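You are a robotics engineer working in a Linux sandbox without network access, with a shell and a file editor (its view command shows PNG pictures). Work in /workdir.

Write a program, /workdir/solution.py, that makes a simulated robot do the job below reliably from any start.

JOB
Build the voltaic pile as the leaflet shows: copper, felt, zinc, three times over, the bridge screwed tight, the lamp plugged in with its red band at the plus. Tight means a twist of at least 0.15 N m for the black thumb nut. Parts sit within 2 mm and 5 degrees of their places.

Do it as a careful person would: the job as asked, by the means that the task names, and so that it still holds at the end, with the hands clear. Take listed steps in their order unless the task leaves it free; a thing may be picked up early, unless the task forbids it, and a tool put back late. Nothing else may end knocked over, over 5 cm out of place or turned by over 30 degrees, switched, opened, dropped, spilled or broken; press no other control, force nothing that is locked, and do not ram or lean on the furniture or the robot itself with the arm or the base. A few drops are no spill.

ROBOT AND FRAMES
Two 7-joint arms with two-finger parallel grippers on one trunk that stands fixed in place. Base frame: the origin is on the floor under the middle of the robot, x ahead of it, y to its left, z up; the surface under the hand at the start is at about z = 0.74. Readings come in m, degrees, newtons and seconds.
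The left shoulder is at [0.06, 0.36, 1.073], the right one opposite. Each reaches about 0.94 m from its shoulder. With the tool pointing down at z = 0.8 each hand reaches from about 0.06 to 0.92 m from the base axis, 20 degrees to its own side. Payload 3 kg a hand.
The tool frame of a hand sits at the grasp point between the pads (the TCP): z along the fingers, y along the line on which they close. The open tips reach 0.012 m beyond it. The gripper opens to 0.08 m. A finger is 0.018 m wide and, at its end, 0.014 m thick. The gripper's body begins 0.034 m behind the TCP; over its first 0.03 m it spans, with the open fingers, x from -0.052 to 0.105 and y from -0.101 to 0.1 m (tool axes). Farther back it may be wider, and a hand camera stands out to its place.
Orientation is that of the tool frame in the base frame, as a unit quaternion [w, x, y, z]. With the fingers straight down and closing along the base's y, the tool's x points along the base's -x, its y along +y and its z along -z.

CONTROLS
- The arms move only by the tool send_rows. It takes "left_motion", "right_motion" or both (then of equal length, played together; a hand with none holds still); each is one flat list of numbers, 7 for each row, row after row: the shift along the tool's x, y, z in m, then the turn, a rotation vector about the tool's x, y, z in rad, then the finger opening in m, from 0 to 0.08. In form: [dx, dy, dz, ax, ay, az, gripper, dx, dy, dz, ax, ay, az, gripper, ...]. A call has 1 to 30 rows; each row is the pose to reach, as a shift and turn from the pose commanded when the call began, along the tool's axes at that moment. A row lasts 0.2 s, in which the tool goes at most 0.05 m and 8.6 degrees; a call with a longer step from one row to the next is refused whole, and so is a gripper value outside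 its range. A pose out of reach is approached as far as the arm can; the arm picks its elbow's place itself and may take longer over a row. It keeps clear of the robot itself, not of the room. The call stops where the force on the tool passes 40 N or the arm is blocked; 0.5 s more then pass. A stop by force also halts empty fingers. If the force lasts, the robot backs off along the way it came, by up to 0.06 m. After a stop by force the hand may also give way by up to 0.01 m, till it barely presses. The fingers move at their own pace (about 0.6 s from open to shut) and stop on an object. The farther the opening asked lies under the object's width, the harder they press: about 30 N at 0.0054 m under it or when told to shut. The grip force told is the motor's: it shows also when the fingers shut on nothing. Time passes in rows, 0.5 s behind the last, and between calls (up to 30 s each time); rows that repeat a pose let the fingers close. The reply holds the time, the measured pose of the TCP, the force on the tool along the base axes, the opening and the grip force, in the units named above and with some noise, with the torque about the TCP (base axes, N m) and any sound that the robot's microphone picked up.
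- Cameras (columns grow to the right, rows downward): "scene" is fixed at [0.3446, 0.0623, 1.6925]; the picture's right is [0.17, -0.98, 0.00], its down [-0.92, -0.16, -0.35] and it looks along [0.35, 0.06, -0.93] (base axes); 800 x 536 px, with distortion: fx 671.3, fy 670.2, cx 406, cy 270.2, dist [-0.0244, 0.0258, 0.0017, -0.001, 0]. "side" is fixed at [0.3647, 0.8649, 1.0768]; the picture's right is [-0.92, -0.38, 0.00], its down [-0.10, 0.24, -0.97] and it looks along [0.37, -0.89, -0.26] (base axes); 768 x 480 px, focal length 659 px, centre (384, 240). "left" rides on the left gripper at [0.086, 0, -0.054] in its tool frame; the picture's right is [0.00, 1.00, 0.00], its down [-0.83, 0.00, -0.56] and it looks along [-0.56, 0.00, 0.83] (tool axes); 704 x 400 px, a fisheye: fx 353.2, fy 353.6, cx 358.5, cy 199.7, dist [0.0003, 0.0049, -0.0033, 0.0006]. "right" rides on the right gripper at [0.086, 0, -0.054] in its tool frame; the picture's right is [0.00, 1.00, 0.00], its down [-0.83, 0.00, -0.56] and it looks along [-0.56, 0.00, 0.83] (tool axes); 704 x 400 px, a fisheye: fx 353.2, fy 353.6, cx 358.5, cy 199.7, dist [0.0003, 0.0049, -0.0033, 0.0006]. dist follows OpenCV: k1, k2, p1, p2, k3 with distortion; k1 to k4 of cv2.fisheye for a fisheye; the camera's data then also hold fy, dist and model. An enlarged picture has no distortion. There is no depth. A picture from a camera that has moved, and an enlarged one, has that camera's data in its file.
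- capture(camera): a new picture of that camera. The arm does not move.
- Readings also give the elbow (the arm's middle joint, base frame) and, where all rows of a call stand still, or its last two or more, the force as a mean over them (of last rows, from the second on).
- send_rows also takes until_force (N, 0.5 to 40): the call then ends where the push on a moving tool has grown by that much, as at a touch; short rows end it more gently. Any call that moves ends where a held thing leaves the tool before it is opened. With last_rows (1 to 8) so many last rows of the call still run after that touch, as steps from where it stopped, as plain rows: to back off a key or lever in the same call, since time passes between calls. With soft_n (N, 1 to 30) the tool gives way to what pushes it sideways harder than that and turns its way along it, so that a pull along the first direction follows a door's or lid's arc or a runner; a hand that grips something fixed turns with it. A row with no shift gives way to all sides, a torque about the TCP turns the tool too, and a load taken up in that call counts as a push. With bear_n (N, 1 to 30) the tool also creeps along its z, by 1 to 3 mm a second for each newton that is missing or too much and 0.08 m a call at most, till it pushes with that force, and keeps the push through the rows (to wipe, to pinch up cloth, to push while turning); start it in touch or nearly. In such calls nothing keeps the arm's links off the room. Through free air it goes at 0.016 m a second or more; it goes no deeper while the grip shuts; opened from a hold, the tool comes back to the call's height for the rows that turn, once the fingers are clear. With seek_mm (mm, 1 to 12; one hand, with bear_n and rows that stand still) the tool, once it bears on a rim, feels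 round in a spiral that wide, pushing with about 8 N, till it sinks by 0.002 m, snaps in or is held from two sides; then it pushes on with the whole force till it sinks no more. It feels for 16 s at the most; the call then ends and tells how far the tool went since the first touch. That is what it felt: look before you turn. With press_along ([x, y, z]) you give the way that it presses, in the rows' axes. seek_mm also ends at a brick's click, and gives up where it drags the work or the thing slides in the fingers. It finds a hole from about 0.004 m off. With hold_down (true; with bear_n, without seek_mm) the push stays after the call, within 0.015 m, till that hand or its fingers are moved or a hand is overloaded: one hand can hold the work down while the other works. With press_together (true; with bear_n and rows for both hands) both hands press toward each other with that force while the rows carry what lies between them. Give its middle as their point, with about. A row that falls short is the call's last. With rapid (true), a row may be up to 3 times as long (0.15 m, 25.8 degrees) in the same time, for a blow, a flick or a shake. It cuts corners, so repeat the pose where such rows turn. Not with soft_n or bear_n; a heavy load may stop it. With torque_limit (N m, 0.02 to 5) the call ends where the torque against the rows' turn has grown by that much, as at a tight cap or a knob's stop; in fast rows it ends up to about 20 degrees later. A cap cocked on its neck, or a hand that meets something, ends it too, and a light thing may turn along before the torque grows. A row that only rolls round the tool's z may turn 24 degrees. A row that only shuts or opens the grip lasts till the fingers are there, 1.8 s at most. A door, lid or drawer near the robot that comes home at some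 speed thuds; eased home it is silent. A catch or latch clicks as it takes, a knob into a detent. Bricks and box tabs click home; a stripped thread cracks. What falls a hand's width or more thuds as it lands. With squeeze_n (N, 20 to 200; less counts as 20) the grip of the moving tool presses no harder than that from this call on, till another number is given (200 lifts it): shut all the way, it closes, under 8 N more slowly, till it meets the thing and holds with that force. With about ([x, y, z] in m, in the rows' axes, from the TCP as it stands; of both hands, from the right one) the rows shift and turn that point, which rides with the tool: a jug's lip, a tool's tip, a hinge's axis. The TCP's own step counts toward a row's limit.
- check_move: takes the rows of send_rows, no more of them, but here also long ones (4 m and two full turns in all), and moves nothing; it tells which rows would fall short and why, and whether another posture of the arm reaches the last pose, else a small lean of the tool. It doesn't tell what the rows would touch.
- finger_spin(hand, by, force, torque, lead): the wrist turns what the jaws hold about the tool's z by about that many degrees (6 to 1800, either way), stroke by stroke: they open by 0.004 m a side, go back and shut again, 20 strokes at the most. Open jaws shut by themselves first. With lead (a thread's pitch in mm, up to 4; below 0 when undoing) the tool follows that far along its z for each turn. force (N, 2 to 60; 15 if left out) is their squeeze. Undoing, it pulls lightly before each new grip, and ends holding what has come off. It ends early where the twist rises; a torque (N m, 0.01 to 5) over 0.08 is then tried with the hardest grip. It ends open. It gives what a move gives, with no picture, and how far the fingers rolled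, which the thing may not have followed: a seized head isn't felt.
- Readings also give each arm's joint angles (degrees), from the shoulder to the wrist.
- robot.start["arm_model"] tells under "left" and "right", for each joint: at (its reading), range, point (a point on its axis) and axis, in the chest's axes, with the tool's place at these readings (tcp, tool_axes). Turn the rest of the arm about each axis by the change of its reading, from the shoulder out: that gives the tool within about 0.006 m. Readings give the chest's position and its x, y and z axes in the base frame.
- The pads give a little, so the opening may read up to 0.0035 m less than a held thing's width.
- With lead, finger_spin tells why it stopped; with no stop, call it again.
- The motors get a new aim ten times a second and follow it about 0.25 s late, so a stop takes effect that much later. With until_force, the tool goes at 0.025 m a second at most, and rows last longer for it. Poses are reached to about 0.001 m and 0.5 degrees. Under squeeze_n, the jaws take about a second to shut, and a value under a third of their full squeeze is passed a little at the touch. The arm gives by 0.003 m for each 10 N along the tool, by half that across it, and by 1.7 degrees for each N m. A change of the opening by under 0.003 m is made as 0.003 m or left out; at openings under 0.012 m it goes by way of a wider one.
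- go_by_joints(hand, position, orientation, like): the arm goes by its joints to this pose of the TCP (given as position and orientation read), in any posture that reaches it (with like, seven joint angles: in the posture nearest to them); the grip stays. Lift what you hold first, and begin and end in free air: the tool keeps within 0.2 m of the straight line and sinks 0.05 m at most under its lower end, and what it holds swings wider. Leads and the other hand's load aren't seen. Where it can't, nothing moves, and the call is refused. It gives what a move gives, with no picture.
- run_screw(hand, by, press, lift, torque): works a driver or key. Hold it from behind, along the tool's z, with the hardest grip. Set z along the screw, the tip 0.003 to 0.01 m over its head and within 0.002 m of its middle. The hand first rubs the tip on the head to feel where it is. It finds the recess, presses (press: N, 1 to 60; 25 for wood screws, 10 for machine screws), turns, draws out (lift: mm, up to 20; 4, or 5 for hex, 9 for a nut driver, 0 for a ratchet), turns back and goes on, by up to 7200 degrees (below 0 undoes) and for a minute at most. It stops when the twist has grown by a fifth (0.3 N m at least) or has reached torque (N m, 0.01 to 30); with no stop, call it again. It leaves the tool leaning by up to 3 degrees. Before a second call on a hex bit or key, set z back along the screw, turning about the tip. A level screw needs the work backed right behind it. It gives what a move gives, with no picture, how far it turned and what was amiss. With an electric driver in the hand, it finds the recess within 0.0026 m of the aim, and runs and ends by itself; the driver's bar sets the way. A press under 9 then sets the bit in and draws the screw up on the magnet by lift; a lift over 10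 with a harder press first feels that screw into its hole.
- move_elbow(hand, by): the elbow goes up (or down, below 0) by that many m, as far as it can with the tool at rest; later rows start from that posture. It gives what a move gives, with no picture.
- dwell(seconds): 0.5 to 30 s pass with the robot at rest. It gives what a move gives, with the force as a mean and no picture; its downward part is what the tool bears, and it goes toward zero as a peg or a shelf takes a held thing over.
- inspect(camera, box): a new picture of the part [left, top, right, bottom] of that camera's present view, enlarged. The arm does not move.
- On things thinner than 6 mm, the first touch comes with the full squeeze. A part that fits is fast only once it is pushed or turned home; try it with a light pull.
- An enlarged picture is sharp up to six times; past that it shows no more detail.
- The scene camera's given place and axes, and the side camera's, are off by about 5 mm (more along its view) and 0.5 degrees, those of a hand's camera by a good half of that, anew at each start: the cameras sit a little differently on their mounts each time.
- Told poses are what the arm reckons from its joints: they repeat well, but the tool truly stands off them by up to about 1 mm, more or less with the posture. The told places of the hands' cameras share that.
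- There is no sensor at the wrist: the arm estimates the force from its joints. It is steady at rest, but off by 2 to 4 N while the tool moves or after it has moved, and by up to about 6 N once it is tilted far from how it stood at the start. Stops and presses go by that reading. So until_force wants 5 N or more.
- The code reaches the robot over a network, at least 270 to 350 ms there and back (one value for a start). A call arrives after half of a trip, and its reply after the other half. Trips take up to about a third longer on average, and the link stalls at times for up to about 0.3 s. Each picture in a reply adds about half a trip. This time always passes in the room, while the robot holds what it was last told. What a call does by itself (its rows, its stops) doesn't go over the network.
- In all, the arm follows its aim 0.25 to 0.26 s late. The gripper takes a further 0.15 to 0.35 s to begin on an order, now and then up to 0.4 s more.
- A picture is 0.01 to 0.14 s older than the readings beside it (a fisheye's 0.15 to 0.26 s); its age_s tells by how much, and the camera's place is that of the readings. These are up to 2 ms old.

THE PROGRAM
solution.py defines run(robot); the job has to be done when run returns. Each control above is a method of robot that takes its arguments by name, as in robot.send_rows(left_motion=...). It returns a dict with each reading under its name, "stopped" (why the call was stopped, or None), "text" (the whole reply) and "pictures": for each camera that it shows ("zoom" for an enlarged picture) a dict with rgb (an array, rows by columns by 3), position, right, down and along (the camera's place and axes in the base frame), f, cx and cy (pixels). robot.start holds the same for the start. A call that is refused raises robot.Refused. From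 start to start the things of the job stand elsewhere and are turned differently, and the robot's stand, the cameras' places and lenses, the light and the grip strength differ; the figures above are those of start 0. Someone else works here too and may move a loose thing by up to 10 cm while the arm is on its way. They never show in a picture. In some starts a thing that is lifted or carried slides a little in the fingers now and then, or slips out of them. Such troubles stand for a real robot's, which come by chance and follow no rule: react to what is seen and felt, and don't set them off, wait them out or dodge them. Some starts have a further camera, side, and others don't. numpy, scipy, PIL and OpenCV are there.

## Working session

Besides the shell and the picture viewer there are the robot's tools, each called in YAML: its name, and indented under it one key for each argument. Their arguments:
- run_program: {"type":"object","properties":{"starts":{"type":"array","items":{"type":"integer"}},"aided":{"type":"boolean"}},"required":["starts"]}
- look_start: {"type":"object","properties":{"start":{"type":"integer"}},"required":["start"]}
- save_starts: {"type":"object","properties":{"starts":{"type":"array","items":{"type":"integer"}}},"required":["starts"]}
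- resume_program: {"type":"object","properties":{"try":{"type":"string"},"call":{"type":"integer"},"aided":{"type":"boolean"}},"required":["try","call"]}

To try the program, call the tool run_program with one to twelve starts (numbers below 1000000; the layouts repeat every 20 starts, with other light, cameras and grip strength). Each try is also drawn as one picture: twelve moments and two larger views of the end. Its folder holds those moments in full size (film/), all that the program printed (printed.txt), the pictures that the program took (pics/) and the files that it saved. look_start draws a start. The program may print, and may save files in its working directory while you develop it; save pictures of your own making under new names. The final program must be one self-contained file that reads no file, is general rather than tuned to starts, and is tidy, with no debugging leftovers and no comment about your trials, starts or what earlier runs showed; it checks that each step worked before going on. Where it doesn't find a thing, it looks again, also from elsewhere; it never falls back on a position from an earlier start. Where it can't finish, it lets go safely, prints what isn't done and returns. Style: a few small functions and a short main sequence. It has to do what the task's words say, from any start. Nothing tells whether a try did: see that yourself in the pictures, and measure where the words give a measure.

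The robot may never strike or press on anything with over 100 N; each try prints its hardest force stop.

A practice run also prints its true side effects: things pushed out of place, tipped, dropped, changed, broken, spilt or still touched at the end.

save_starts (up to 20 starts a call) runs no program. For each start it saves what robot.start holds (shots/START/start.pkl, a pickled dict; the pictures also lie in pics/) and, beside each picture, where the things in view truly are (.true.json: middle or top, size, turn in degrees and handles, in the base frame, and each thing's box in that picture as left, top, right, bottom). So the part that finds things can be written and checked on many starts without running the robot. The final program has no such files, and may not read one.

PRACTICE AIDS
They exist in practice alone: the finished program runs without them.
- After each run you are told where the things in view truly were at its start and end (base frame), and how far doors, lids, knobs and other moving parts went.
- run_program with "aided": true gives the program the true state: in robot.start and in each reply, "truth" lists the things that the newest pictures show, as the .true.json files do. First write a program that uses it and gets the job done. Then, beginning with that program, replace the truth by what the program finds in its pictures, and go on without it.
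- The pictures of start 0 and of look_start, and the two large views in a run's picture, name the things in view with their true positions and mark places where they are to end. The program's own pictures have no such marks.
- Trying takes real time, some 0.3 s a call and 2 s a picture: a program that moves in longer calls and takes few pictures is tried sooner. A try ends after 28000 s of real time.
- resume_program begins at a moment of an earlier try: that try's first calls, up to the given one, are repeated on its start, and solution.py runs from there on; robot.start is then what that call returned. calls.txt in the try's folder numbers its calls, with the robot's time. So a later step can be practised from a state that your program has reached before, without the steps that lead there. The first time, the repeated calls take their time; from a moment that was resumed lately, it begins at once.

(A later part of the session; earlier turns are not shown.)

```bash
cd /workdir/dev; cat p6_job.py; cat dbg.py; cat mk.sh
```

```text
# ---------------------------------------------------------------- taking and putting down

def pick_up(bench, step):
    """Takes a part for this step, with the hand and the grip that serve best."""
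    bench.search()
    routes = {part: Route(bench, step, part) for part in bench.loose if part.kind == step.kind}
    if not routes:
        bench.lost.clear()
        raise Mishap(f"no {step.kind} is to be seen")
    part = min(routes, key=lambda part: routes[part].best_pick(part)[0])
    route, bench.last_seen = routes[part], part.pose[:3, 3]
    bench.loose.remove(part)
    for _ in range(4):
        cost, arm, grip = route.best_pick(part)
        if np.isinf(cost):
            raise Mishap(f"no hand can take the {step.kind} where it lies")
        bench.aim = arm.side, part.pose @ grip
        bench.use(arm).travel(shift(z=60) @ part.pose @ grip, jaws_for(step.kind, grip))
        expected, part = part.pose, look_closely(arm, step.kind, part.pose)
        if not part or part.quality < 0.33:
            raise Mishap(f"the {step.kind} is no longer where it was")
        part.pose = MODELS[step.kind].turned_like(part.pose, expected)
        if (gap(expected, part.pose) < (4, 6)).all():
            return close_on(arm, part, grip)
    raise Mishap(f"the views of the {step.kind} don't agree")


def close_on(arm, part, grip):
    model, hand, width = MODELS[part.kind], part.pose @ grip, arm.jaws - 8
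    arm.move(shift(z=25) @ hand, 20, until_force=15)
    if not arm.move(hand, 5, until_force=8) and gap(arm.pose, hand)[0] > 2:
        arm.rise(30)
        raise Mishap(f"the hand met something on its way to the {part.kind}")
    arm.grip(0)
    if not (-11 if part.kind == "felt" else -4.5) < arm.opening - width < 2:
        arm.grip(width + 8)
        raise Mishap(f"the fingers didn't close well on the {part.kind}")
    arm.load, arm.held = part.kind, inv(arm.pose) @ part.pose
    if model.symmetry == 1:
        arm.held = arm.held @ turn("z", heading(arm.held))
    arm.held[1, 3] -= model.centre(arm.held)[1]
    arm.rise(20, 5)


def check_load(arm):
    """Measures how the part sits between the fingers. Tells whether it was seen."""
    model = MODELS[arm.load].squashed(arm.opening + 0.3) if arm.load == "felt" else MODELS[arm.load]
    expected, axes = arm.pose @ arm.held, arm.pose[:3, :3]
    view = arm.look_at(model, expected)
    T, share = best_fit(view, model, expected, np.array([3, 0.7, 3, 0.5, 8, 0.5]), axes)
    if gap(expected, T)[1] < 4:
        T, share = fit(view, model, pose(T[:3, 3], expected[:3, :3]), (1, 0.7, 1, 0.05, 0.05, 0.05), axes=axes)
    seen = min(share, paint_match(view, model, T)[1]) > 0.35
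    arm.held = inv(arm.pose) @ T if seen else arm.held
    return seen


def hover(bench, arm, step):
    """Brings the part over its next stop and measures both. Gives the stop's name and the part's pose there."""
    above = shift(z=49)
    for _ in range(4):
        name, place = Route(bench, step).best_stop(arm)
        if name is None:
            break
        arm.travel(above @ place @ inv(arm.held))
        if not check_load(arm):
            break
        if name == "seat":
            place = bench.check_stand(arm) @ place
        elif name == "holder":
            place = bench.check_holder(arm) @ place
        if (gap(arm.pose, above @ place @ inv(arm.held)) < (3 if arm.load == "nut" else 6, 4)).all():
            return name, place
    return None, None


def approach(arm, hand, height):
    """Goes down in two stages, so that the arm settles just short of that height over the hand's pose."""
    for more in (15, 3):
        if not arm.move(shift(z=height + more) @ hand, 8, until_force=12):
            arm.rise(20)
            raise Mishap(f"the {arm.load} met something too soon")


def thread(arm, hand, at_least):
    """Lowers the part to the hand's pose. If it sticks more than at_least mm short, feels for the way in."""
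    arm.move(hand, 3, until_force=10)
    for _ in range(2):
        if arm.height_over(hand) > at_least and arm.load != "felt":
            arm.press(6, 3, seek_mm=2)
    if arm.height_over(hand) > at_least:
        arm.rise(25, 5)
        raise Mishap(f"the {arm.load} caught on the way in")


def lay_down(bench, arm, place=None):
    """Puts the part on the table, at the given pose or else on any free spot."""
    hand = place @ inv(arm.held) if place is not None else bench.free_spot(arm)
    arm.travel(shift(z=12 - (arm.underside(hand) - TABLE) / MM) @ hand)
    arm.rise(-13, 1, until_force=6)
    T = levelled(arm.pose @ arm.held, 30)
    bench.loose.append(Part(arm.load, shift(z=-MODELS[arm.load].level(T)) @ T))
    arm.let_go()


def stand_in_holder(bench, arm, place):
    hand = place @ inv(arm.held)
    approach(arm, hand, PIN - 3)
    thread(arm, hand, 4)
    arm.let_go()
    bench.loose.append(Part("plug", shift(z=-3) @ place))


# ---------------------------------------------------------------- building

def slip_on(bench, arm, step, hand):
    """Threads a disc or the bridge on, and takes it as far down as the hand can go."""
    approach(arm, hand, ON_POST)
    if step.kind == "felt":     # the grip pinches its hole, so it slides down by itself
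        thread(arm, hand, 4)
    else:
        depths = np.arange(0, POST_TOP - ON_POST - step.pose[2, 3] / MM, 0.5)
        room = bench.relief().room(np.array([shift(z=-depth) @ hand for depth in depths]), hand_shape(arm.opening + 6))[0]
        depth = depths[room > 2.5].max(initial=0)
        thread(arm, shift(z=-depth) @ hand, depth + 1)
    arm.let_go()


def screw_on(bench, arm, step, hand):
    approach(arm, hand, THREAD)
    arm.move(shift(z=3) @ hand, 1.5, until_force=6)
    bench.tight = tighten(arm, hand)


def tighten(arm, hand):
    """Runs the nut down, lightly at first, till the full twist has twice failed to turn it. Tells whether it came to that."""
    height, firm = arm.height_over(hand), 0
    for _ in range(12):
        rolled, hard = arm.spin(15 if height > 1.5 else 40)
        height = max(0, height - rolled / 360 * PITCH)
        firm += hard and rolled < 25 and height < 1.5
        if firm == 2:
            return True
        arm.move(shift(z=height) @ hand, 5, until_force=10)
    return False


def plug_in(bench, arm, step, hand):
    approach(arm, hand, PIN)
    thread(arm, hand, PIN - 2)
    for force, sideways in ((28, 4), (30, 2)):
        arm.press(force, 12, soft_n=sideways)
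        if "snap" in arm.reply.get("heard", ""):
            break
    arm.let_go()


def drive_home(bench, step):
    """Finishes a part that has stuck short of its seat: turns a nut on, pushes anything else with the fingertips."""
    x, z = POST_X if step.kind == "bridge" else step.pose[0, 3] / MM, step.pose[2, 3] / MM
    height = {"nut": z + 17, "plug": 24}.get(step.kind, max(z + 2 * MODELS[step.kind].half[2] + 12, POST_TOP - 32))
    arm, hand = bench.over_stand(x, height, bench.arms)
    bench.use(arm).travel(shift(z=POST_TOP + 45 - height) @ hand)
    hand = bench.check_stand(arm) @ hand
    arm.travel(shift(z=POST_TOP + 16 - height) @ hand, 38 if step.kind == "nut" else 14)
    reached = arm.move(hand, 1.5, until_force=30 if step.kind == "plug" else 12)
    bench.tight = step.kind == "nut" and reached and tighten(arm, hand)


def is_seated(bench, step):
    """Looks, from up to three sides, whether the part sits on the stand as it should."""
    model, arm = MODELS[step.kind], bench.arm
    arm.rise(65 + 20 * (step.kind == "plug") - arm.height_over(bench.stand @ step.pose))
    for yaw in (None, -30, 40):
        if yaw:
            arm.watch((bench.stand @ step.pose)[:3, 3], 170, yaw * arm.sign, 0)
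            bench.check_stand(arm)
        seat = bench.stand @ step.pose
        view = arm.look_at(model, seat)
        T, share = fit(view, model, seat, (0.7, 0.7, 3, 1, 1, 2), (4, 2.5, 1.5, 1, 0.6))
        if min(share, paint_match(view, model, T)[1]) > 0.38 and apart(T, seat) < 4 and -4 < difference(seat, T)[2] < 2.5:
            return bench.tight or step.kind != "nut"
    return False


def has_arrived(bench, step):
    """Tells whether a part that has just left the hand is in its place. If it lies nowhere else, it is driven home."""
    bench.last_seen, missing = bench.arm.pose[:3, 3], bench.missing()[step.kind]
    if missing == bench.lost[step.kind] or apart(bench.arm.pose, bench.stand @ step.pose) > 80:
        return False
    if attempt(is_seated, bench, step):
        return True
    bench.search()
    if bench.missing()[step.kind] < missing:
        return False
    for _ in range(2):
        attempt(drive_home, bench, step)
        if attempt(is_seated, bench, step):
            return True
    raise Mishap(f"the {step.kind} is neither in its place nor anywhere else to be seen")


def advance(bench, step):
    """Takes the part one stop further: to its seat on the stand, or to where it can be gripped better."""
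    arm = bench.arm
    name, place = hover(bench, arm, step)
    if name == "seat":
        bench.aim = arm.side, place @ inv(arm.held)
        {"nut": screw_on, "plug": plug_in}.get(step.kind, slip_on)(bench, arm, step, place @ inv(arm.held))
    else:
        (stand_in_holder if name == "holder" else lay_down)(bench, arm, place)


def attempt(action, bench, step):
    """Gives the action's result; a mishap is told, and the pose that led to it is avoided from then on."""
    try:
        return action(bench, step)
    except Mishap as mishap:
        print(f"Step {len(bench.placed) + 1}: {mishap}.")
        bench.failed += [bench.aim] if bench.aim else []


def install(bench, step):
    """Does one step of the leaflet; after a mishap it is taken up again from how things then lie."""
    bench.failed, bench.tight = [], False
    for _ in range(10):
        if not bench.arm.load:
            attempt(pick_up, bench, step)
        if bench.arm.load:
            attempt(advance, bench, step)
            if has_arrived(bench, step):
                return
    raise Mishap(f"the {step.kind} wouldn't go on")


def draw_nearer(bench):
    """Slides the stand a little toward the robot by its stud, if its sockets are out of easy reach."""
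    sockets = (bench.stand @ shift(SOCKET_X, 0, 20))[:3, 3]
    if min(arm.strain(hand_pose(sockets, arm.bearing(sockets))) for arm in bench.arms) < 3.2:
        return
    arm, hand = bench.over_stand(STUD_X, 33, [bench.arm_for(bench.holder[:3, 3])])
    bench.use(arm).travel(shift(z=77) @ hand, 32)
    hand = bench.check_stand(arm) @ hand
    arm.travel(shift(z=50) @ hand, 32)
    if arm.move(hand, 8, until_force=8):
        arm.grip(0)
        way = shift(*unit((arm.shoulder - sockets) * [1, 1, 0]) * 38)
        arm.move(way @ arm.pose, 4, until_force=25)
        bench.stand = way @ bench.stand
        arm.grip(32)
    arm.rise(75)
    bench.check_stand(arm)


def clear_hands(bench):
    for arm in sorted(bench.arms, key=lambda arm: -arm.pose[0, 3]):
        with suppress(Mishap):
            if arm.load:
                lay_down(bench, arm)
        with suppress(Mishap):
            arm.park()


def run(robot):
    bench = Bench(robot)
    try:
        bench.get_ready()
        draw_nearer(bench)
        while bench.todo:
            install(bench, bench.todo[0])
            bench.placed.append(bench.todo.pop(0))
    except (Mishap, robot.Refused) as mishap:
        print(f"Giving up: {mishap}.")
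    clear_hands(bench)
    print("Not done: " + ", ".join(step.kind for step in bench.todo) + "." if bench.todo else "The pile is built.")


# ==== debug harness
import sys,functools,time as _t
np.set_printoptions(suppress=True,precision=2,linewidth=250)
_log=[None]; _n=[0]; _clock=[0,0]
def log(*a):
    if _log[0] is None: _log[0]=open('log.txt','w')
    print(f'[{_clock[1]} {_clock[0]:.0f}s]',*a,file=_log[0],flush=True)
def show(T): return f"{(T[:3,3]*1e3).round(1)} y{heading(T):.1f} t{angle(T[:3,2],Z):.1f}"
def _name(m): return next((k for k,v in MODELS.items() if v.half==m.half and v.seed==m.seed),'?')
def _overlay(view,model,T,tag):
    im=np.clip(view.image,0,255).astype(np.uint8).copy()
    p,o,vis=edge_points(view,model.edges,T)
    for u in view.project(p)[vis]:
        if abs(u).max()<5000: cv2.circle(im,(int(round(u[0]*16)),int(round(u[1]*16))),16,(0,255,0),-1,cv2.LINE_AA,4)
    cv2.imwrite(f'o{_clock[1]:03d}_{tag}.jpg',im[...,::-1])
def _wrapfit(f):
    def g(view,model,start,*a,**k):
        T,q=f(view,model,start,*a,**k); who=sys._getframe(1).f_code.co_name
        if who not in('settle','best_fit','calibrate'):
            pm=paint_match(view,model,T)[1] if model.paint is not None else 0
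            log('  fit',who,_name(model),show(T),f'q{q:.2f} p{pm:.2f} d',difference(start,T).round(1)); _overlay(view,model,T,f'{who}_{_name(model)}_{q:.2f}')
        return T,q
    return g
fit,best_fit=map(_wrapfit,(fit,best_fit))
def look_closely(arm,kind,T):
    model=MODELS[kind]; view=arm.look_at(model,T); found=detect(view,model,model.centre(T),35,[T]); who=sys._getframe(1).f_code.co_name
    U,q=found[0] if found else (T,0)
    log('  fit',who,kind,show(U),f'q{q:.2f} p{paint_match(view,model,U)[1]:.2f} d',difference(T,model.turned_like(U,T)).round(1)); _overlay(view,model,U,f'{who}_{kind}_{q:.2f}')
    return Part(kind,*found[0]) if found else None
_print=print
def print(*a,**k):
    _print(*a,**k)
    if 'file' not in k: log('PRINT',*a)
class _Spy:
    def __init__(s,r): s.r=r; s.start=r.start; s.Refused=r.Refused
    def __getattr__(s,name):
        def call(**k):
            out=getattr(s.r,name)(**k); _clock[1]+=1; _clock[0]=out.get('clock',_clock[0])
            side=k.get('hand') or ('left' if 'left_motion' in k else 'right' if 'right_motion' in k else None)
            if side:
                f=sys._getframe(1); names=[]
                while f and len(names)<6:
                    if f.f_code.co_name not in('send','move','<genexpr>','reach','rise','<lambda>'): names.append(f.f_code.co_name)
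                    f=f.f_back
                log(side[0].upper(),'<'.join(names[:2]),np.round(np.array(out[side+'_position'])*1e3,1),'F',out[side+'_ft_force'],'o',round(out[side+'_opening']*1e3,1),out[side+'_grasp_force'],{a:b for a,b in k.items() if 'motion' not in a and a not in('hand','press_along')} or '',(out['stopped'] or '')[:110],out.get('heard',''),out.get('fingers rolled',''),'E%.0f'%(out[side+'_elbow'][1]*1e3))
            return out
        return call
_run=run
def run(robot):
    t0=_t.process_time(); _run(_Spy(robot)); log('cpu',_t.process_time()-t0)
_bp=Route.best_pick; _bs=Route.best_stop
def _bs2(s,arm):
    n,T=_bs(s,arm); log('STOP',s.kind,n,T is not None and show(T@inv(arm.held))); return n,T
Route.best_stop=_bs2
_inst=install
def install(b,step):
    log('==== step',len(b.placed)+1,step.kind); return _inst(b,step)
#!/bin/bash
cd /workdir/dev; cat p[1-9]_*.py > prog.py
if [ -n "$1" ]; then cat prog.py "$@" > ../solution.py; fi
cd ..; python3 -B -c "import solution" && python3 -m pyflakes solution.py 2>/dev/null | head; echo built
```

```bash
cd /workdir; ls runs | tail -12; grep -n -E "check_load|check_stand|PRINT|====|thread" runs/034_start13/log.txt | sed -n 1,90p | cut -c1-220
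```

```text
031_start5
031_start6
031_start8
032_start5
032_start6
033_start5
034_start10
034_start11
034_start13
034_start14
034_start15
034_start8
51:[72 139s] ==== step 1 copper
62:[82 162s]   fit check_load copper [649.6  55.  858.8] y83.8 t0.7 q0.96 p0.99 d [-0.7  0.2 -0.1  0.3  0.4  0. ]
63:[82 162s]   fit check_load copper [649.6  54.8 858.9] y83.8 t0.4 q0.95 p0.98 d [ 0.  -0.2  0.1  0.   0.   0. ]
64:[83 162s]   fit check_stand stand [593.5  30.3 760.1] y-156.4 t0.0 q0.94 p0.83 d [-0.1  0.1  0.1  0.   0.  -0. ]
67:[86 173s] R thread<slip_on [651.5  55.3 786.4] F [0.4, 0.2, 1.1] o 42.8 27.1 {'until_force': 10}    E-217
71:[89 176s] ==== step 2 felt
83:[100 200s]   fit check_load felt [649.9  54.  857.3] y83.5 t2.3 q0.96 p0.87 d [-0.5 -0.6 -0.7  2.3 -0.2 -0. ]
84:[100 200s]   fit check_load felt [649.8  52.8 858.1] y83.5 t0.1 q0.74 p0.87 d [-0.1 -1.2  0.8  0.  -0.  -0. ]
85:[101 200s]   fit check_stand stand [593.6  30.2 760. ] y-156.3 t0.0 q0.92 p0.74 d [ 0.2 -0.1  0.   0.   0.   0. ]
88:[104 208s] R thread<slip_on [652.2  57.3 829.8] F [0.0, -1.3, 1.6] o 36.8 24.4 {'until_force': 10} stopped in row 5 (right hand): the force on the tool changed by as much as was asked; the commanded pose now l   E-220
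89:[105 211s] R thread<slip_on [651.3  57.4 854.4] F [1.3, -0.2, -0.9] o 36.8 23.8     E-224
90:[105 211s] PRINT Step 2: the felt caught on the way in.
93:[107 214s]   fit check_load felt [650.3  56.2 857.4] y53.9 t2.2 q0.94 p0.87 d [ 0.   1.3 -0.9  1.8 -1.3 -0. ]
94:[107 214s]   fit check_load felt [649.6  55.2 858.2] y53.9 t0.1 q0.74 p0.87 d [-0.6 -0.9  0.7  0.  -0.  -0. ]
95:[108 214s]   fit check_stand stand [593.2  30.6 759.9] y-156.4 t0.0 q0.97 p0.65 d [-0.5  0.4 -0.1 -0.  -0.  -0. ]
98:[111 221s] R thread<slip_on [653.1  56.7 829.6] F [0.6, 0.0, 1.2] o 36.8 24.0 {'until_force': 10} stopped in row 5 (right hand): the force on the tool changed by as much as was asked; the commanded pose now l   E-210
99:[112 224s] R thread<slip_on [652.5  57.  854.3] F [0.9, -0.4, 0.3] o 36.8 24.5     E-214
100:[112 224s] PRINT Step 2: the felt caught on the way in.
103:[114 227s]   fit check_load felt [651.   56.4 856. ] y113.6 t2.9 q0.92 p0.86 d [ 0.8  1.2 -2.5  2.8  1.1 -0.1]
104:[114 227s]   fit check_load felt [651.6  55.3 856.7] y113.7 t0.1 q0.70 p0.87 d [ 0.5 -1.1  0.7  0.   0.  -0. ]
105:[115 227s]   fit check_stand stand [593.5  30.5 760.1] y-156.4 t0.1 q0.87 p0.77 d [ 0.3 -0.1  0.1  0.   0.  -0. ]
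108:[118 235s] R thread<slip_on [649.3  57.7 832.3] F [0.0, -0.2, 2.5] o 36.5 23.8 {'until_force': 10} stopped in row 4 (right hand): the force on the tool changed by as much as was asked; the commanded pose now l   E-23
109:[119 237s] R thread<slip_on [648.8  58.2 856.9] F [1.4, -0.5, 1.1] o 36.5 23.9     E-235
110:[119 237s] PRINT Step 2: the felt caught on the way in.
113:[121 242s]   fit check_load felt [651.1  56.8 857.7] y23.3 t2.5 q0.95 p0.85 d [ 0.4  1.3 -1.6  0.9 -2.7 -0.1]
114:[121 242s]   fit check_load felt [649.8  56.2 858.6] y23.4 t0.3 q0.66 p0.85 d [-1.3 -0.5  0.9  0.  -0.  -0. ]
115:[122 242s]   fit check_stand stand [593.5  30.5 759.9] y-156.3 t0.0 q0.99 p0.62 d [ 0.   0.  -0.1 -0.  -0.   0.1]
118:[125 249s] R thread<slip_on [653.4  55.9 832.1] F [-0.8, -0.1, 1.1] o 36.5 23.9 {'until_force': 10} stopped in row 4 (right hand): the force on the tool changed by as much as was asked; the commanded pose now l   E-2
119:[126 252s] R thread<slip_on [653.8  55.7 857. ] F [0.5, 1.1, -0.4] o 36.5 23.2     E-205
120:[126 252s] PRINT Step 2: the felt caught on the way in.
123:[128 256s]   fit check_load felt [650.   57.7 858.7] y143.5 t2.6 q0.95 p0.87 d [-0.7  1.9  0.6  1.5  1.9 -0.1]
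124:[128 256s]   fit check_load felt [650.9  57.  859.5] y143.5 t0.3 q0.68 p0.86 d [ 0.9 -0.7  0.7  0.   0.  -0. ]
125:[129 256s]   fit check_stand stand [593.6  30.4 760.2] y-156.4 t0.1 q0.81 p0.74 d [ 0.1 -0.1  0.2  0.   0.  -0. ]
128:[132 264s] R thread<slip_on [647.7  57.3 832.3] F [0.7, 0.0, 1.4] o 36.5 23.6 {'until_force': 10} stopped in row 4 (right hand): the force on the tool changed by as much as was asked; the commanded pose now l   E-244
129:[133 266s] R thread<slip_on [647.5  57.6 856.8] F [0.8, -0.4, -0.2] o 36.5 23.8     E-247
130:[133 266s] PRINT Step 2: the felt caught on the way in.
135:[137 274s]   fit check_load felt [651.6  56.3 857.1] y-6.2 t2.0 q0.95 p0.86 d [ 0.7  1.5 -1.1 -0.5 -2.3 -0.1]
136:[137 274s]   fit check_load felt [650.5  56.4 857.9] y-6.1 t0.4 q0.69 p0.87 d [-1.1  0.1  0.7 -0.  -0.  -0. ]
137:[138 274s]   fit check_stand stand [593.9  30.5 759.9] y-156.3 t0.0 q0.99 p0.66 d [ 0.3  0.2 -0.1 -0.  -0.   0. ]
140:[141 282s] R thread<slip_on [654.   53.2 832.1] F [1.2, 1.3, 1.4] o 36.5 23.3 {'until_force': 10} stopped in row 4 (right hand): the force on the tool changed by as much as was asked; the commanded pose now l   E-174
141:[142 284s] R thread<slip_on [654.4  53.5 857.2] F [1.6, 0.6, -1.3] o 36.5 23.1     E-179
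142:[142 284s] PRINT Step 2: the felt caught on the way in.
146:[145 292s]   fit check_load felt [649.3  56.9 857.5] y173.4 t2.6 q0.89 p0.87 d [-1.1  2.3 -0.7  0.3  2.5 -0.1]
147:[145 292s]   fit check_load felt [650.5  56.8 858.3] y173.5 t0.1 q0.64 p0.86 d [ 1.2 -0.1  0.8  0.   0.  -0. ]
148:[146 292s]   fit check_stand stand [593.6  30.4 760.1] y-156.4 t0.1 q0.60 p0.68 d [-0.2 -0.1  0.1  0.   0.  -0. ]
151:[149 299s] R thread<slip_on [647.4  54.6 832.5] F [1.0, 1.3, 1.4] o 36.5 24.2 {'until_force': 10} stopped in row 4 (right hand): the force on the tool changed by as much as was asked; the commanded pose now l   E-239
152:[150 302s] R thread<slip_on [647.8  54.  857.3] F [0.0, -1.0, -0.9] o 36.5 24.0     E-242
153:[150 302s] PRINT Step 2: the felt caught on the way in.
157:[153 310s]   fit check_load felt [651.4  56.7 856.7] y-35.8 t2.2 q0.96 p0.87 d [ 1.4  1.3 -1.1 -1.5 -1.7 -0.1]
158:[153 310s]   fit check_load felt [650.6  57.3 857.3] y-35.7 t0.2 q0.73 p0.88 d [-0.8  0.6  0.6 -0.  -0.  -0. ]
159:[154 310s]   fit check_stand stand [593.8  30.3 760.1] y-156.3 t0.1 q0.92 p0.78 d [ 0.2 -0.1  0.1 -0.   0.   0.1]
162:[157 317s] R thread<slip_on [652.8  52.2 832.2] F [0.8, -1.4, 1.1] o 36.5 23.8 {'until_force': 10} stopped in row 4 (right hand): the force on the tool changed by as much as was asked; the commanded pose now l   E-16
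163:[158 320s] R thread<slip_on [652.7  52.4 856.7] F [-0.6, 0.2, 0.2] o 36.5 23.2     E-170
164:[158 320s] PRINT Step 2: the felt caught on the way in.
168:[161 329s]   fit check_load felt [649.1  55.9 858.6] y-156.5 t2.7 q0.94 p0.85 d [-1.9  1.  -0.  -0.9  2.3 -0.1]
169:[161 329s]   fit check_load felt [650.2  56.4 859.4] y-156.5 t0.5 q0.71 p0.86 d [ 1.1  0.5  0.8 -0.   0.  -0. ]
170:[162 329s]   fit check_stand stand [593.6  30.5 760.2] y-156.4 t0.1 q0.57 p0.61 d [-0.2  0.1  0.2  0.   0.  -0.1]
173:[165 336s] R thread<slip_on [647.2  53.5 832.4] F [-0.8, 0.2, 1.3] o 36.5 23.8 {'until_force': 10} stopped in row 4 (right hand): the force on the tool changed by as much as was asked; the commanded pose now l   E-25
174:[166 339s] R thread<slip_on [647.5  53.7 856.9] F [1.0, 0.0, 0.2] o 36.5 23.2     E-256
175:[166 339s] PRINT Step 2: the felt caught on the way in.
180:[170 349s]   fit check_load felt [652.1  54.9 857.5] y-66.2 t2.3 q0.94 p0.86 d [ 1.5 -0.  -1.2 -2.4 -0.7 -0.1]
181:[170 349s]   fit check_load felt [651.7  56.  858.2] y-66.1 t0.1 q0.70 p0.87 d [-0.5  1.1  0.8 -0.  -0.  -0. ]
182:[171 349s]   fit check_stand stand [594.   30.5 760.1] y-156.4 t0.1 q0.82 p0.81 d [ 0.4 -0.   0.1 -0.   0.   0. ]
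185:[174 357s] R thread<slip_on [651.6  50.9 832.2] F [1.4, -0.8, 2.0] o 36.5 23.3 {'until_force': 10} stopped in row 4 (right hand): the force on the tool changed by as much as was asked; the commanded pose now l   E-14
186:[175 360s] R thread<slip_on [652.   50.7 856.7] F [0.3, 0.5, -0.3] o 36.5 23.5     E-152
187:[175 360s] PRINT Step 2: the felt caught on the way in.
188:[175 360s] PRINT Giving up: the felt wouldn't go on.
196:[182 377s] PRINT Not done: felt, zinc, copper, felt, zinc, copper, felt, zinc, bridge, nut, nut, plug.
```

```bash
cd /workdir; ls runs/034_start13/ | grep -E "o10[0-9]|o08[23]"; ls runs/034_start13/pics | sed -n 1,200p | tr '\n' ' '; cat dev/show.py; sed -n 60,92p runs/034_start13/log.txt | cut -c1-200
```

```text
o082_check_load_copper_0.95.jpg
o082_check_load_copper_0.96.jpg
o083_check_stand_stand_0.94.jpg
o100_check_load_felt_0.74.jpg
o100_check_load_felt_0.96.jpg
o101_check_stand_stand_0.92.jpg
o107_check_load_felt_0.74.jpg
o107_check_load_felt_0.94.jpg
o108_check_stand_stand_0.97.jpg
000_left.json 000_left.png 000_right.json 000_right.png 000_scene.json 000_scene.png 000_side.json 000_side.png 004_left.json 004_left.png 006_left.json 006_left.png 007_zoom.json 007_zoom.png 010_zoom.json 010_zoom.png 012_zoom.json 012_zoom.png 015_zoom.json 015_zoom.png 018_zoom.json 018_zoom.png 022_zoom.json 022_zoom.png 026_right.json 026_right.png 029_right.json 029_right.png 030_zoom.json 030_zoom.png 032_zoom.json 032_zoom.png 035_zoom.json 035_zoom.png 037_zoom.json 037_zoom.png 041_zoom.json 041_zoom.png 045_zoom.json 045_zoom.png 048_zoom.json 048_zoom.png 049_zoom.json 049_zoom.png 050_zoom.json 050_zoom.png 051_zoom.json 051_zoom.png 052_zoom.json 052_zoom.png 055_zoom.json 055_zoom.png 056_zoom.json 056_zoom.png 059_zoom.json 059_zoom.png 060_zoom.json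 060_zoom.png 061_zoom.json 061_zoom.png 064_zoom.json 064_zoom.png 065_zoom.json 065_zoom.png 068_zoom.json 068_zoom.png 071_zoom.json 071_zoom.png 075_zoom.json 075_zoom.png 076_zoom.json 076_zoom.png 077_zoom.json 077_zoom.png 078_zoom.json 078_zoom.png 080_zoom.json 080_zoom.png 081_zoom.json 081_zoom.png 083_zoom.json 083_zoom.png 084_zoom.json 084_zoom.png 085_zoom.json 085_zoom.png 087_zoom.json 087_zoom.png 091_zoom.json 091_zoom.png 094_zoom.json 094_zoom.png 103_zoom.json 103_zoom.png 104_zoom.json 104_zoom.png 111_zoom.json 111_zoom.png 116_zoom.json 116_zoom.png 125_zoom.json 125_zoom.png 126_zoom.json 126_zoom.png 133_zoom.json 133_zoom.png 134_zoom.json 134_zoom.png 141_zoom.json 141_zoom.png 142_zoom.json 142_zoom.png 149_zoom.json 149_zoom.png 150_zoom.json 150_zoom.png 157_zoom.json 157_zoom.png 158_zoom.json 158_zoom.png 167_zoom.json 167_zoom.png 168_zoom.json 168_zoom.png 176_zoom.json 176_zoom.png 177_zoom.json 177_zoom.png 185_zoom.json 185_zoom.png 186_zoom.json 186_zoom.png 194_zoom.json 194_zoom.png 195_zoom.json 195_zoom.png 204_zoom.json 204_zoom.png 205_zoom.json 205_zoom.png import sys,glob,cv2
from tools import sheet
ims=[]
for a in sys.argv[3:]:
    run,pats=a.split(':')
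    for pat in pats.split(','):
        for x in sorted(glob.glob(f'/workdir/runs/{run}/o{pat}*.jpg') or glob.glob(f'/workdir/runs/{run}/{pat}')):
            i=cv2.imread(x)[...,::-1].copy(); cv2.putText(i,run[4:]+' '+x.split('/')[-1][:-4],(5,22),0,.7,(255,255,0),2); ims.append(i)
sheet(ims,int(sys.argv[1]),w=int(sys.argv[2]))
[80 159s] R travel<hover [ 695.4 -167.1  850.9] F [0.3, -0.3, 0.1] o 42.8 27.3     E-310
[81 162s] R travel<hover [650.3  55.2 868.5] F [-0.3, -0.3, -0.9] o 42.8 26.8     E-230
[82 162s]   fit check_load copper [649.6  55.  858.8] y83.8 t0.7 q0.96 p0.99 d [-0.7  0.2 -0.1  0.3  0.4  0. ]
[82 162s]   fit check_load copper [649.6  54.8 858.9] y83.8 t0.4 q0.95 p0.98 d [ 0.  -0.2  0.1  0.   0.   0. ]
[83 162s]   fit check_stand stand [593.5  30.3 760.1] y-156.4 t0.0 q0.94 p0.83 d [-0.1  0.1  0.1  0.   0.  -0. ]
[84 166s] R approach<slip_on [650.8  56.  843.6] F [-0.1, -0.5, 1.6] o 42.8 26.9 {'until_force': 12}    E-225
[85 168s] R approach<slip_on [650.5  55.5 831.7] F [0.6, -1.0, 1.2] o 42.8 27.3 {'until_force': 12}    E-224
[86 173s] R thread<slip_on [651.5  55.3 786.4] F [0.4, 0.2, 1.1] o 42.8 27.1 {'until_force': 10}    E-217
[87 174s] R grip<let_go [651.5  55.3 786.4] F [0.3, 0.2, 1.4] o 52.9 0.1     E-217
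[88 176s] R is_seated<attempt [651.5  55.7 828. ] F [-0.6, 0.3, 0.3] o 52.9 0.1     E-223
[89 176s]   fit is_seated copper [650.6  56.9 762.5] y-156.3 t2.0 q0.69 p0.90 d [ 0.3  1.8 -2.  -2.   0.3  0. ]
[89 176s] ==== step 2 felt
[90 179s] R travel<pick_up [651.3  55.7 851.5] F [0.2, 0.2, -0.4] o 52.9 0.0     E-226
[91 181s] R travel<pick_up [ 767.7 -164.6  851.7] F [1.3, 0.8, 0.5] o 52.9 0.0     E-302
[92 183s] R travel<pick_up [ 766.2 -165.4  825.8] F [-0.2, -0.1, 1.2] o 52.9 0.2     E-301
[93 183s]   fit pick_up felt [ 766.6 -165.   756.5] y-2.8 t0.0 q0.96 p0.99 d [-0.1  0.1  0.  -0.  -0.   0. ]
[94 187s] R close_on<pick_up [ 766.3 -164.7  791.3] F [1.1, 0.2, 0.5] o 52.9 0.1 {'until_force': 15}    E-298
[95 190s] R close_on<pick_up [ 767.3 -164.9  766.1] F [0.4, 1.0, 1.3] o 52.9 0.1 {'until_force': 8}    E-297
[96 192s] R grip<close_on [ 767.4 -164.9  766.1] F [0.4, 0.9, 1.2] o 36.8 24.5     E-297
[97 195s] R close_on<pick_up [ 767.5 -164.6  786.3] F [0.1, 0.5, 1.1] o 36.8 24.5     E-298
[97 195s] STOP felt seat [650.3  55.7 820.3] y83.6 t179.8
[98 197s] R travel<hover [ 766.6 -164.7  851. ] F [0.5, -0.7, -0.8] o 36.8 24.2     E-302
[99 200s] R travel<hover [650.5  55.1 867.6] F [0.5, -0.7, -0.6] o 36.8 24.3     E-230
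[100 200s]   fit check_load felt [649.9  54.  857.3] y83.5 t2.3 q0.96 p0.87 d [-0.5 -0.6 -0.7  2.3 -0.2 -0. ]
[100 200s]   fit check_load felt [649.8  52.8 858.1] y83.5 t0.1 q0.74 p0.87 d [-0.1 -1.2  0.8  0.  -0.  -0. ]
[101 200s]   fit check_stand stand [593.6  30.2 760. ] y-156.3 t0.0 q0.92 p0.74 d [ 0.2 -0.1  0.   0.   0.   0. ]
[102 204s] R approach<slip_on [651.4  57.9 843.8] F [0.7, 1.1, 1.1] o 36.8 24.4 {'until_force': 12}    E-225
[103 206s] R approach<slip_on [651.4  57.2 831. ] F [0.8, -0.6, 0.9] o 36.8 24.1 {'until_force': 12}    E-221
[104 208s] R thread<slip_on [652.2  57.3 829.8] F [0.0, -1.3, 1.6] o 36.8 24.4 {'until_force': 10} stopped in row 5 (right hand): the force on the tool changed by as much as was asked; the commanded p
[105 211s] R thread<slip_on [651.3  57.4 854.4] F [1.3, -0.2, -0.9] o 36.8 23.8     E-224
[105 211s] PRINT Step 2: the felt caught on the way in.
[105 211s] STOP felt seat [652.2  56.7 820.1] y53.7 t179.7
[106 214s] R travel<hover [652.   56.5 867.8] F [1.2, 0.1, -1.0] o 36.8 24.0     E-216
```

```bash
cd /workdir/dev; python3 show.py 2 800 034_start13:100,101,089
```

```text
(no output)
```

View /workdir/v/a.png

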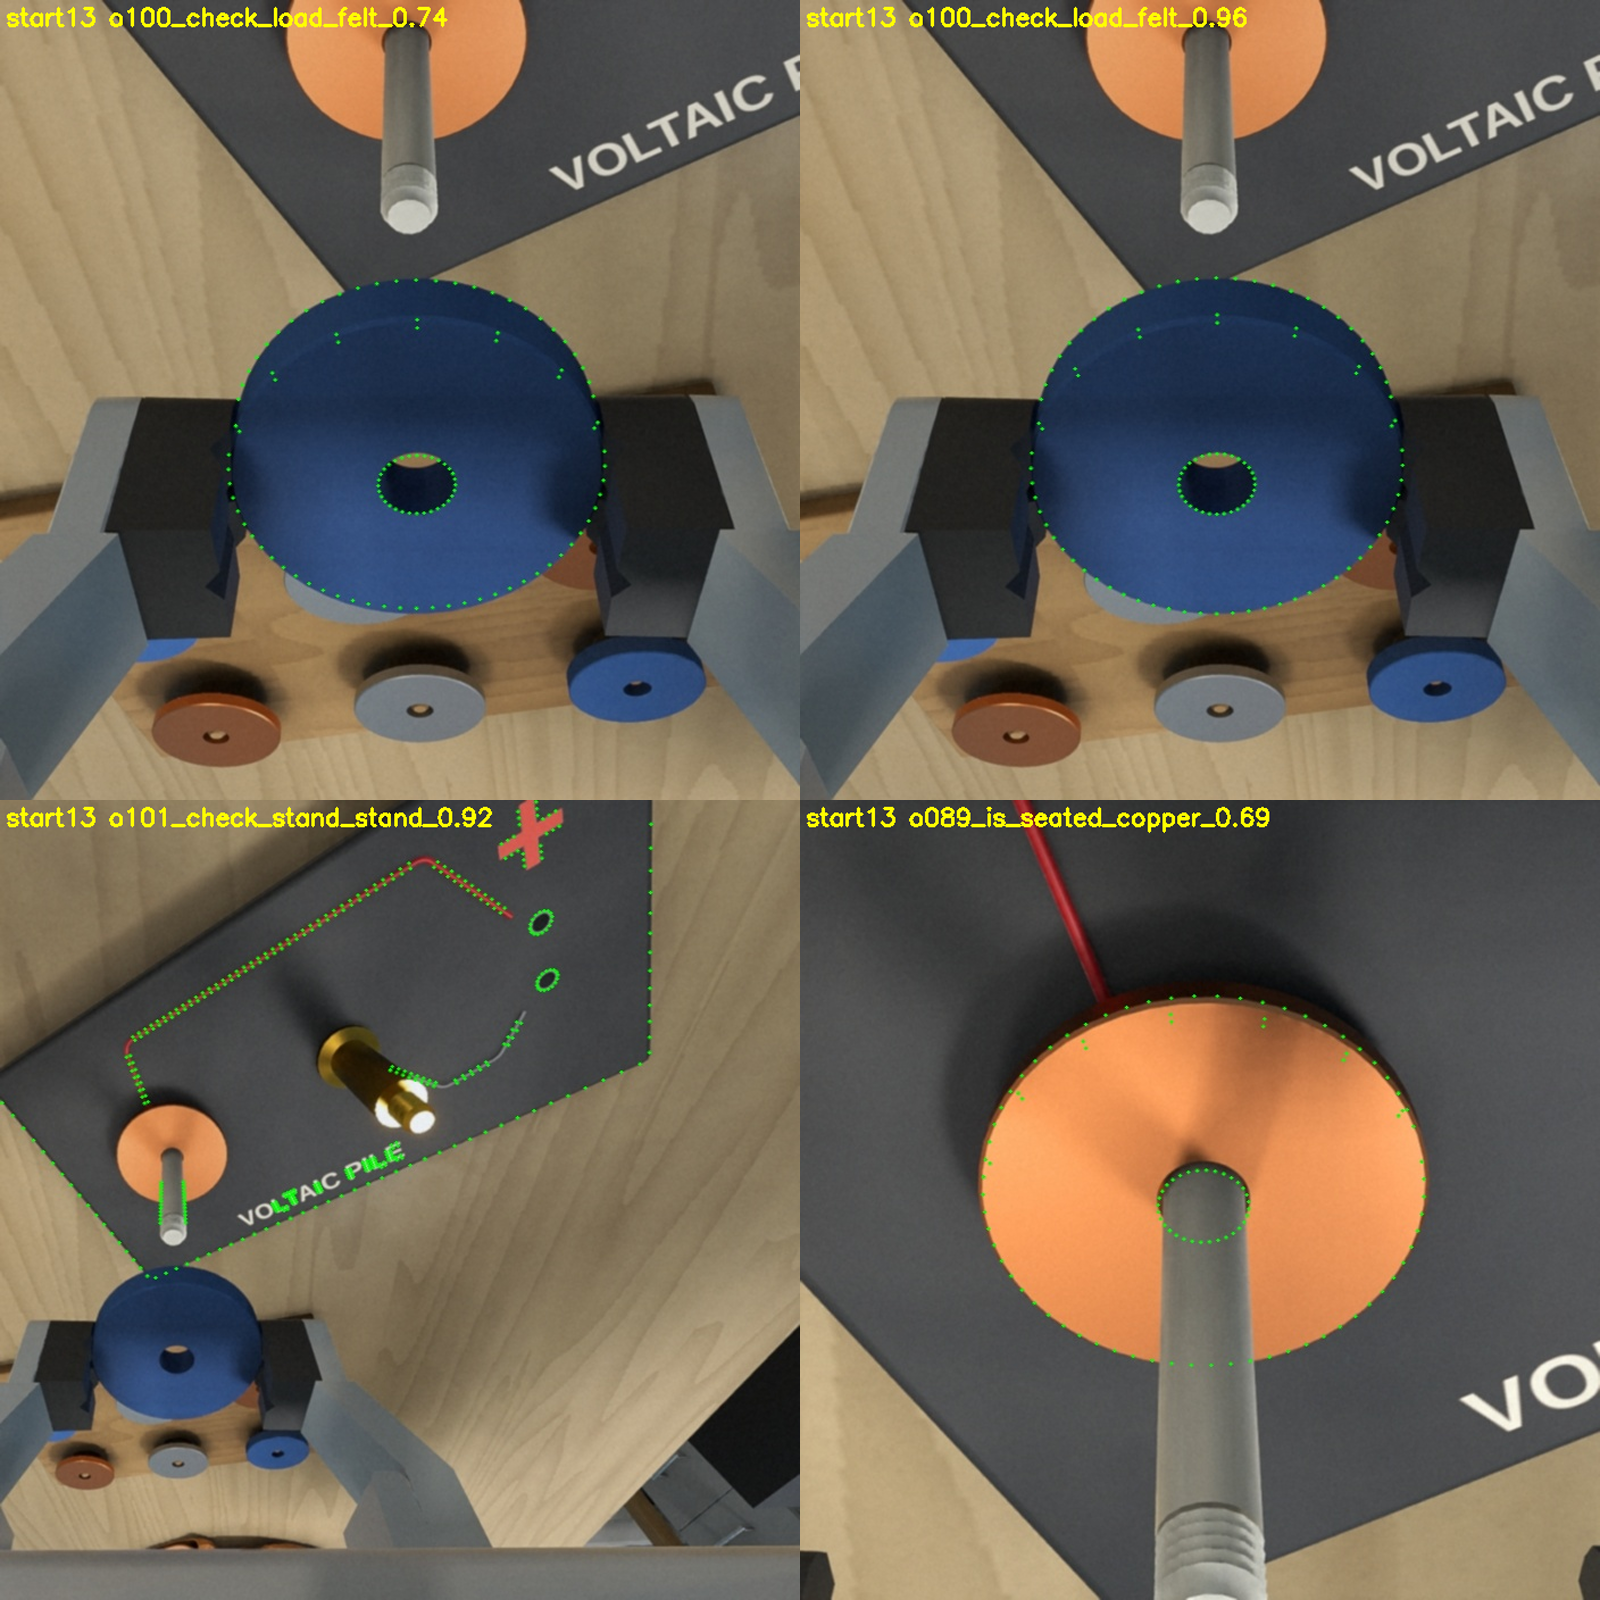

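```bash
cd /workdir/dev; cat ev5.py; cat ../runs/034_start13/calls.txt | sed -n 95,112p | cut -c1-260; cat ../runs/034_start13/pics/103_zoom.json
```

```text
# offline detection on the pictures of whole runs (survey and pick views)
import sys,time,collections,os,re
from tools import *
import prog as P
from prog import np
np.set_printoptions(suppress=True,precision=2,linewidth=200)
KN={'copper':'copper disc','felt':'felt disc','zinc':'zinc disc','bridge':'brass bridge','nut':'black thumb nut','plug':'lamp plug'}
class Fake:
    def __init__(s,ps,wood,sign): s.ps=iter(ps); s.fix=np.eye(4); s.base=np.eye(4); s.sign=sign; s.wood=wood; s.reply=None
    def watch(s,*a): pass
    def note(s,*a): pass
    def look(s,*a): return P.View(next(s.ps),s.base,s.fix,s.wood)
def load(d):
    L=open(d+'/log.txt').read()
    fs=sorted([f for f in glob.glob(d+'/pics/*.png') if not f.split('/')[-1].startswith('000')],key=lambda f:int(f.split('/')[-1].split('_')[0]))
    cs=[int(l.split()[0]) for l in open(d+'/calls.txt') if l.split()[-1] in('capture','inspect')]
    if len(fs)!=len(cs): print('COUNT',d,len(fs),len(cs))
    ps=dict(zip(cs,fs))
    def get(n):
        p=json.load(open(ps[n][:-4]+'.json')); p['rgb']=cv2.imread(ps[n])[...,::-1]; return p
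    f=d+'/cal2.pkl'
    if os.path.exists(f): c=pickle.load(open(f,'rb'))
    else:
        c={}
        for (n,xyz,yaw),side in zip(re.findall(r'\[(\d+) \d+s\]\s+fit find_stand stand \[(.*?)\] y(\S+)',L),('left','right')):
            wood=P.View(get(min(k for k in ps if side in ps[k].split('/')[-1]))).wood
            a=Fake([get(k) for k in sorted(ps) if k>int(n)][:5] if 0 else [get(k) for k in [k for k in sorted(ps) if k>int(n)][:5]],wood,1)
            P.calibrate(a,P.pose(np.array(xyz.split(),float)/1e3)@P.turn('z',float(yaw))); c[side]=(a.base,a.fix,wood)
        pickle.dump(c,open(f,'wb'))
    mv=[(int(n),'left' if s=='L' else 'right') for n,s in re.findall(r'\[(\d+) \d+s\] ([LR]) ',L)]
    def view(n): return P.View(get(n),*c[[s for k,s in mv if k<n][-1]])
    return L,ps,view
if __name__=='__main__':
  kinds=sys.argv[2:] or KN; good=collections.defaultdict(list);bad=collections.defaultdict(list);tm=collections.Counter()
  for d in sorted(sum([glob.glob(f'../runs/{r}*') for r in sys.argv[1].split(',')],[])):
    i=int(d.split('start')[1]); TT=truth(i); L,ps,view=load(d); done=set()
    for n,who,k,xyz in re.findall(r'\[(\d+) \d+s\]\s+fit (scan|pick_up) (\w+) \[(.*?)\]',L):
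        n=int(n); c0=np.array(xyz.split(),float)/1e3
        if k not in kinds or n>400: continue
        tr=[t for t in TT if t['name']==KN[k]]; t=min(tr,key=lambda t:np.hypot(*(t['centre']-c0)[:2])); near=np.hypot(*(t['centre']-c0)[:2])<.04
        if who=='pick_up' and not near: continue
        v=view(n); t0=time.time(); D=P.detect(v,P.MODELS[k],c0,40,[P.pose(c0)] if k in('copper','felt','zinc','nut') else []); tm[k]+=time.time()-t0
        if not D:
            if near: print('MISS',i,n,who,k)
            continue
        T,q=D[0]; e=(P.MODELS[k].centre(T)-t['centre'])*1e3
        if near and np.linalg.norm(e[:2])<5 and abs(e[2])<2.5: good[k,who].append(q)
        elif near: print('OFF',i,n,who,k,'q%.2f'%q,e,'tilt%.0f'%P.angle(abs(T[2,:3]).max()*P.X+np.sqrt(1-min(1,abs(T[2,:3]).max()**2))*P.Y,P.X))
        else: bad[k,who].append(round(q,2))
  for k in sorted(good): print(k,len(good[k]),np.percentile(good[k],[0,5,20,50,100]),'t',round(tm[k[0]],1),'bad',np.array(sorted(bad[k])[::-1][:5]))
95 189.9 s send_rows
96 192.2 s send_rows
97 194.8 s send_rows
98 197.1 s send_rows
99 200.5 s send_rows
100 200.9 s inspect
101 201.4 s inspect
102 204.2 s send_rows
103 206.4 s send_rows
104 208.2 s send_rows
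105 211.1 s send_rows
106 213.5 s send_rows
107 213.8 s inspect
108 214.4 s inspect
109 217.2 s send_rows
110 219.3 s send_rows
111 221.1 s send_rows
112 223.9 s send_rows
{"position": [0.6407, -0.0298, 0.921], "right": [-0.9943, 0.1072, -0.0001], "down": [0.0883, 0.8195, 0.5663], "along": [0.0608, 0.563, -0.8242], "f": 866.3, "cx": 356.7, "cy": 118.9, "age_s": 0.224}
```

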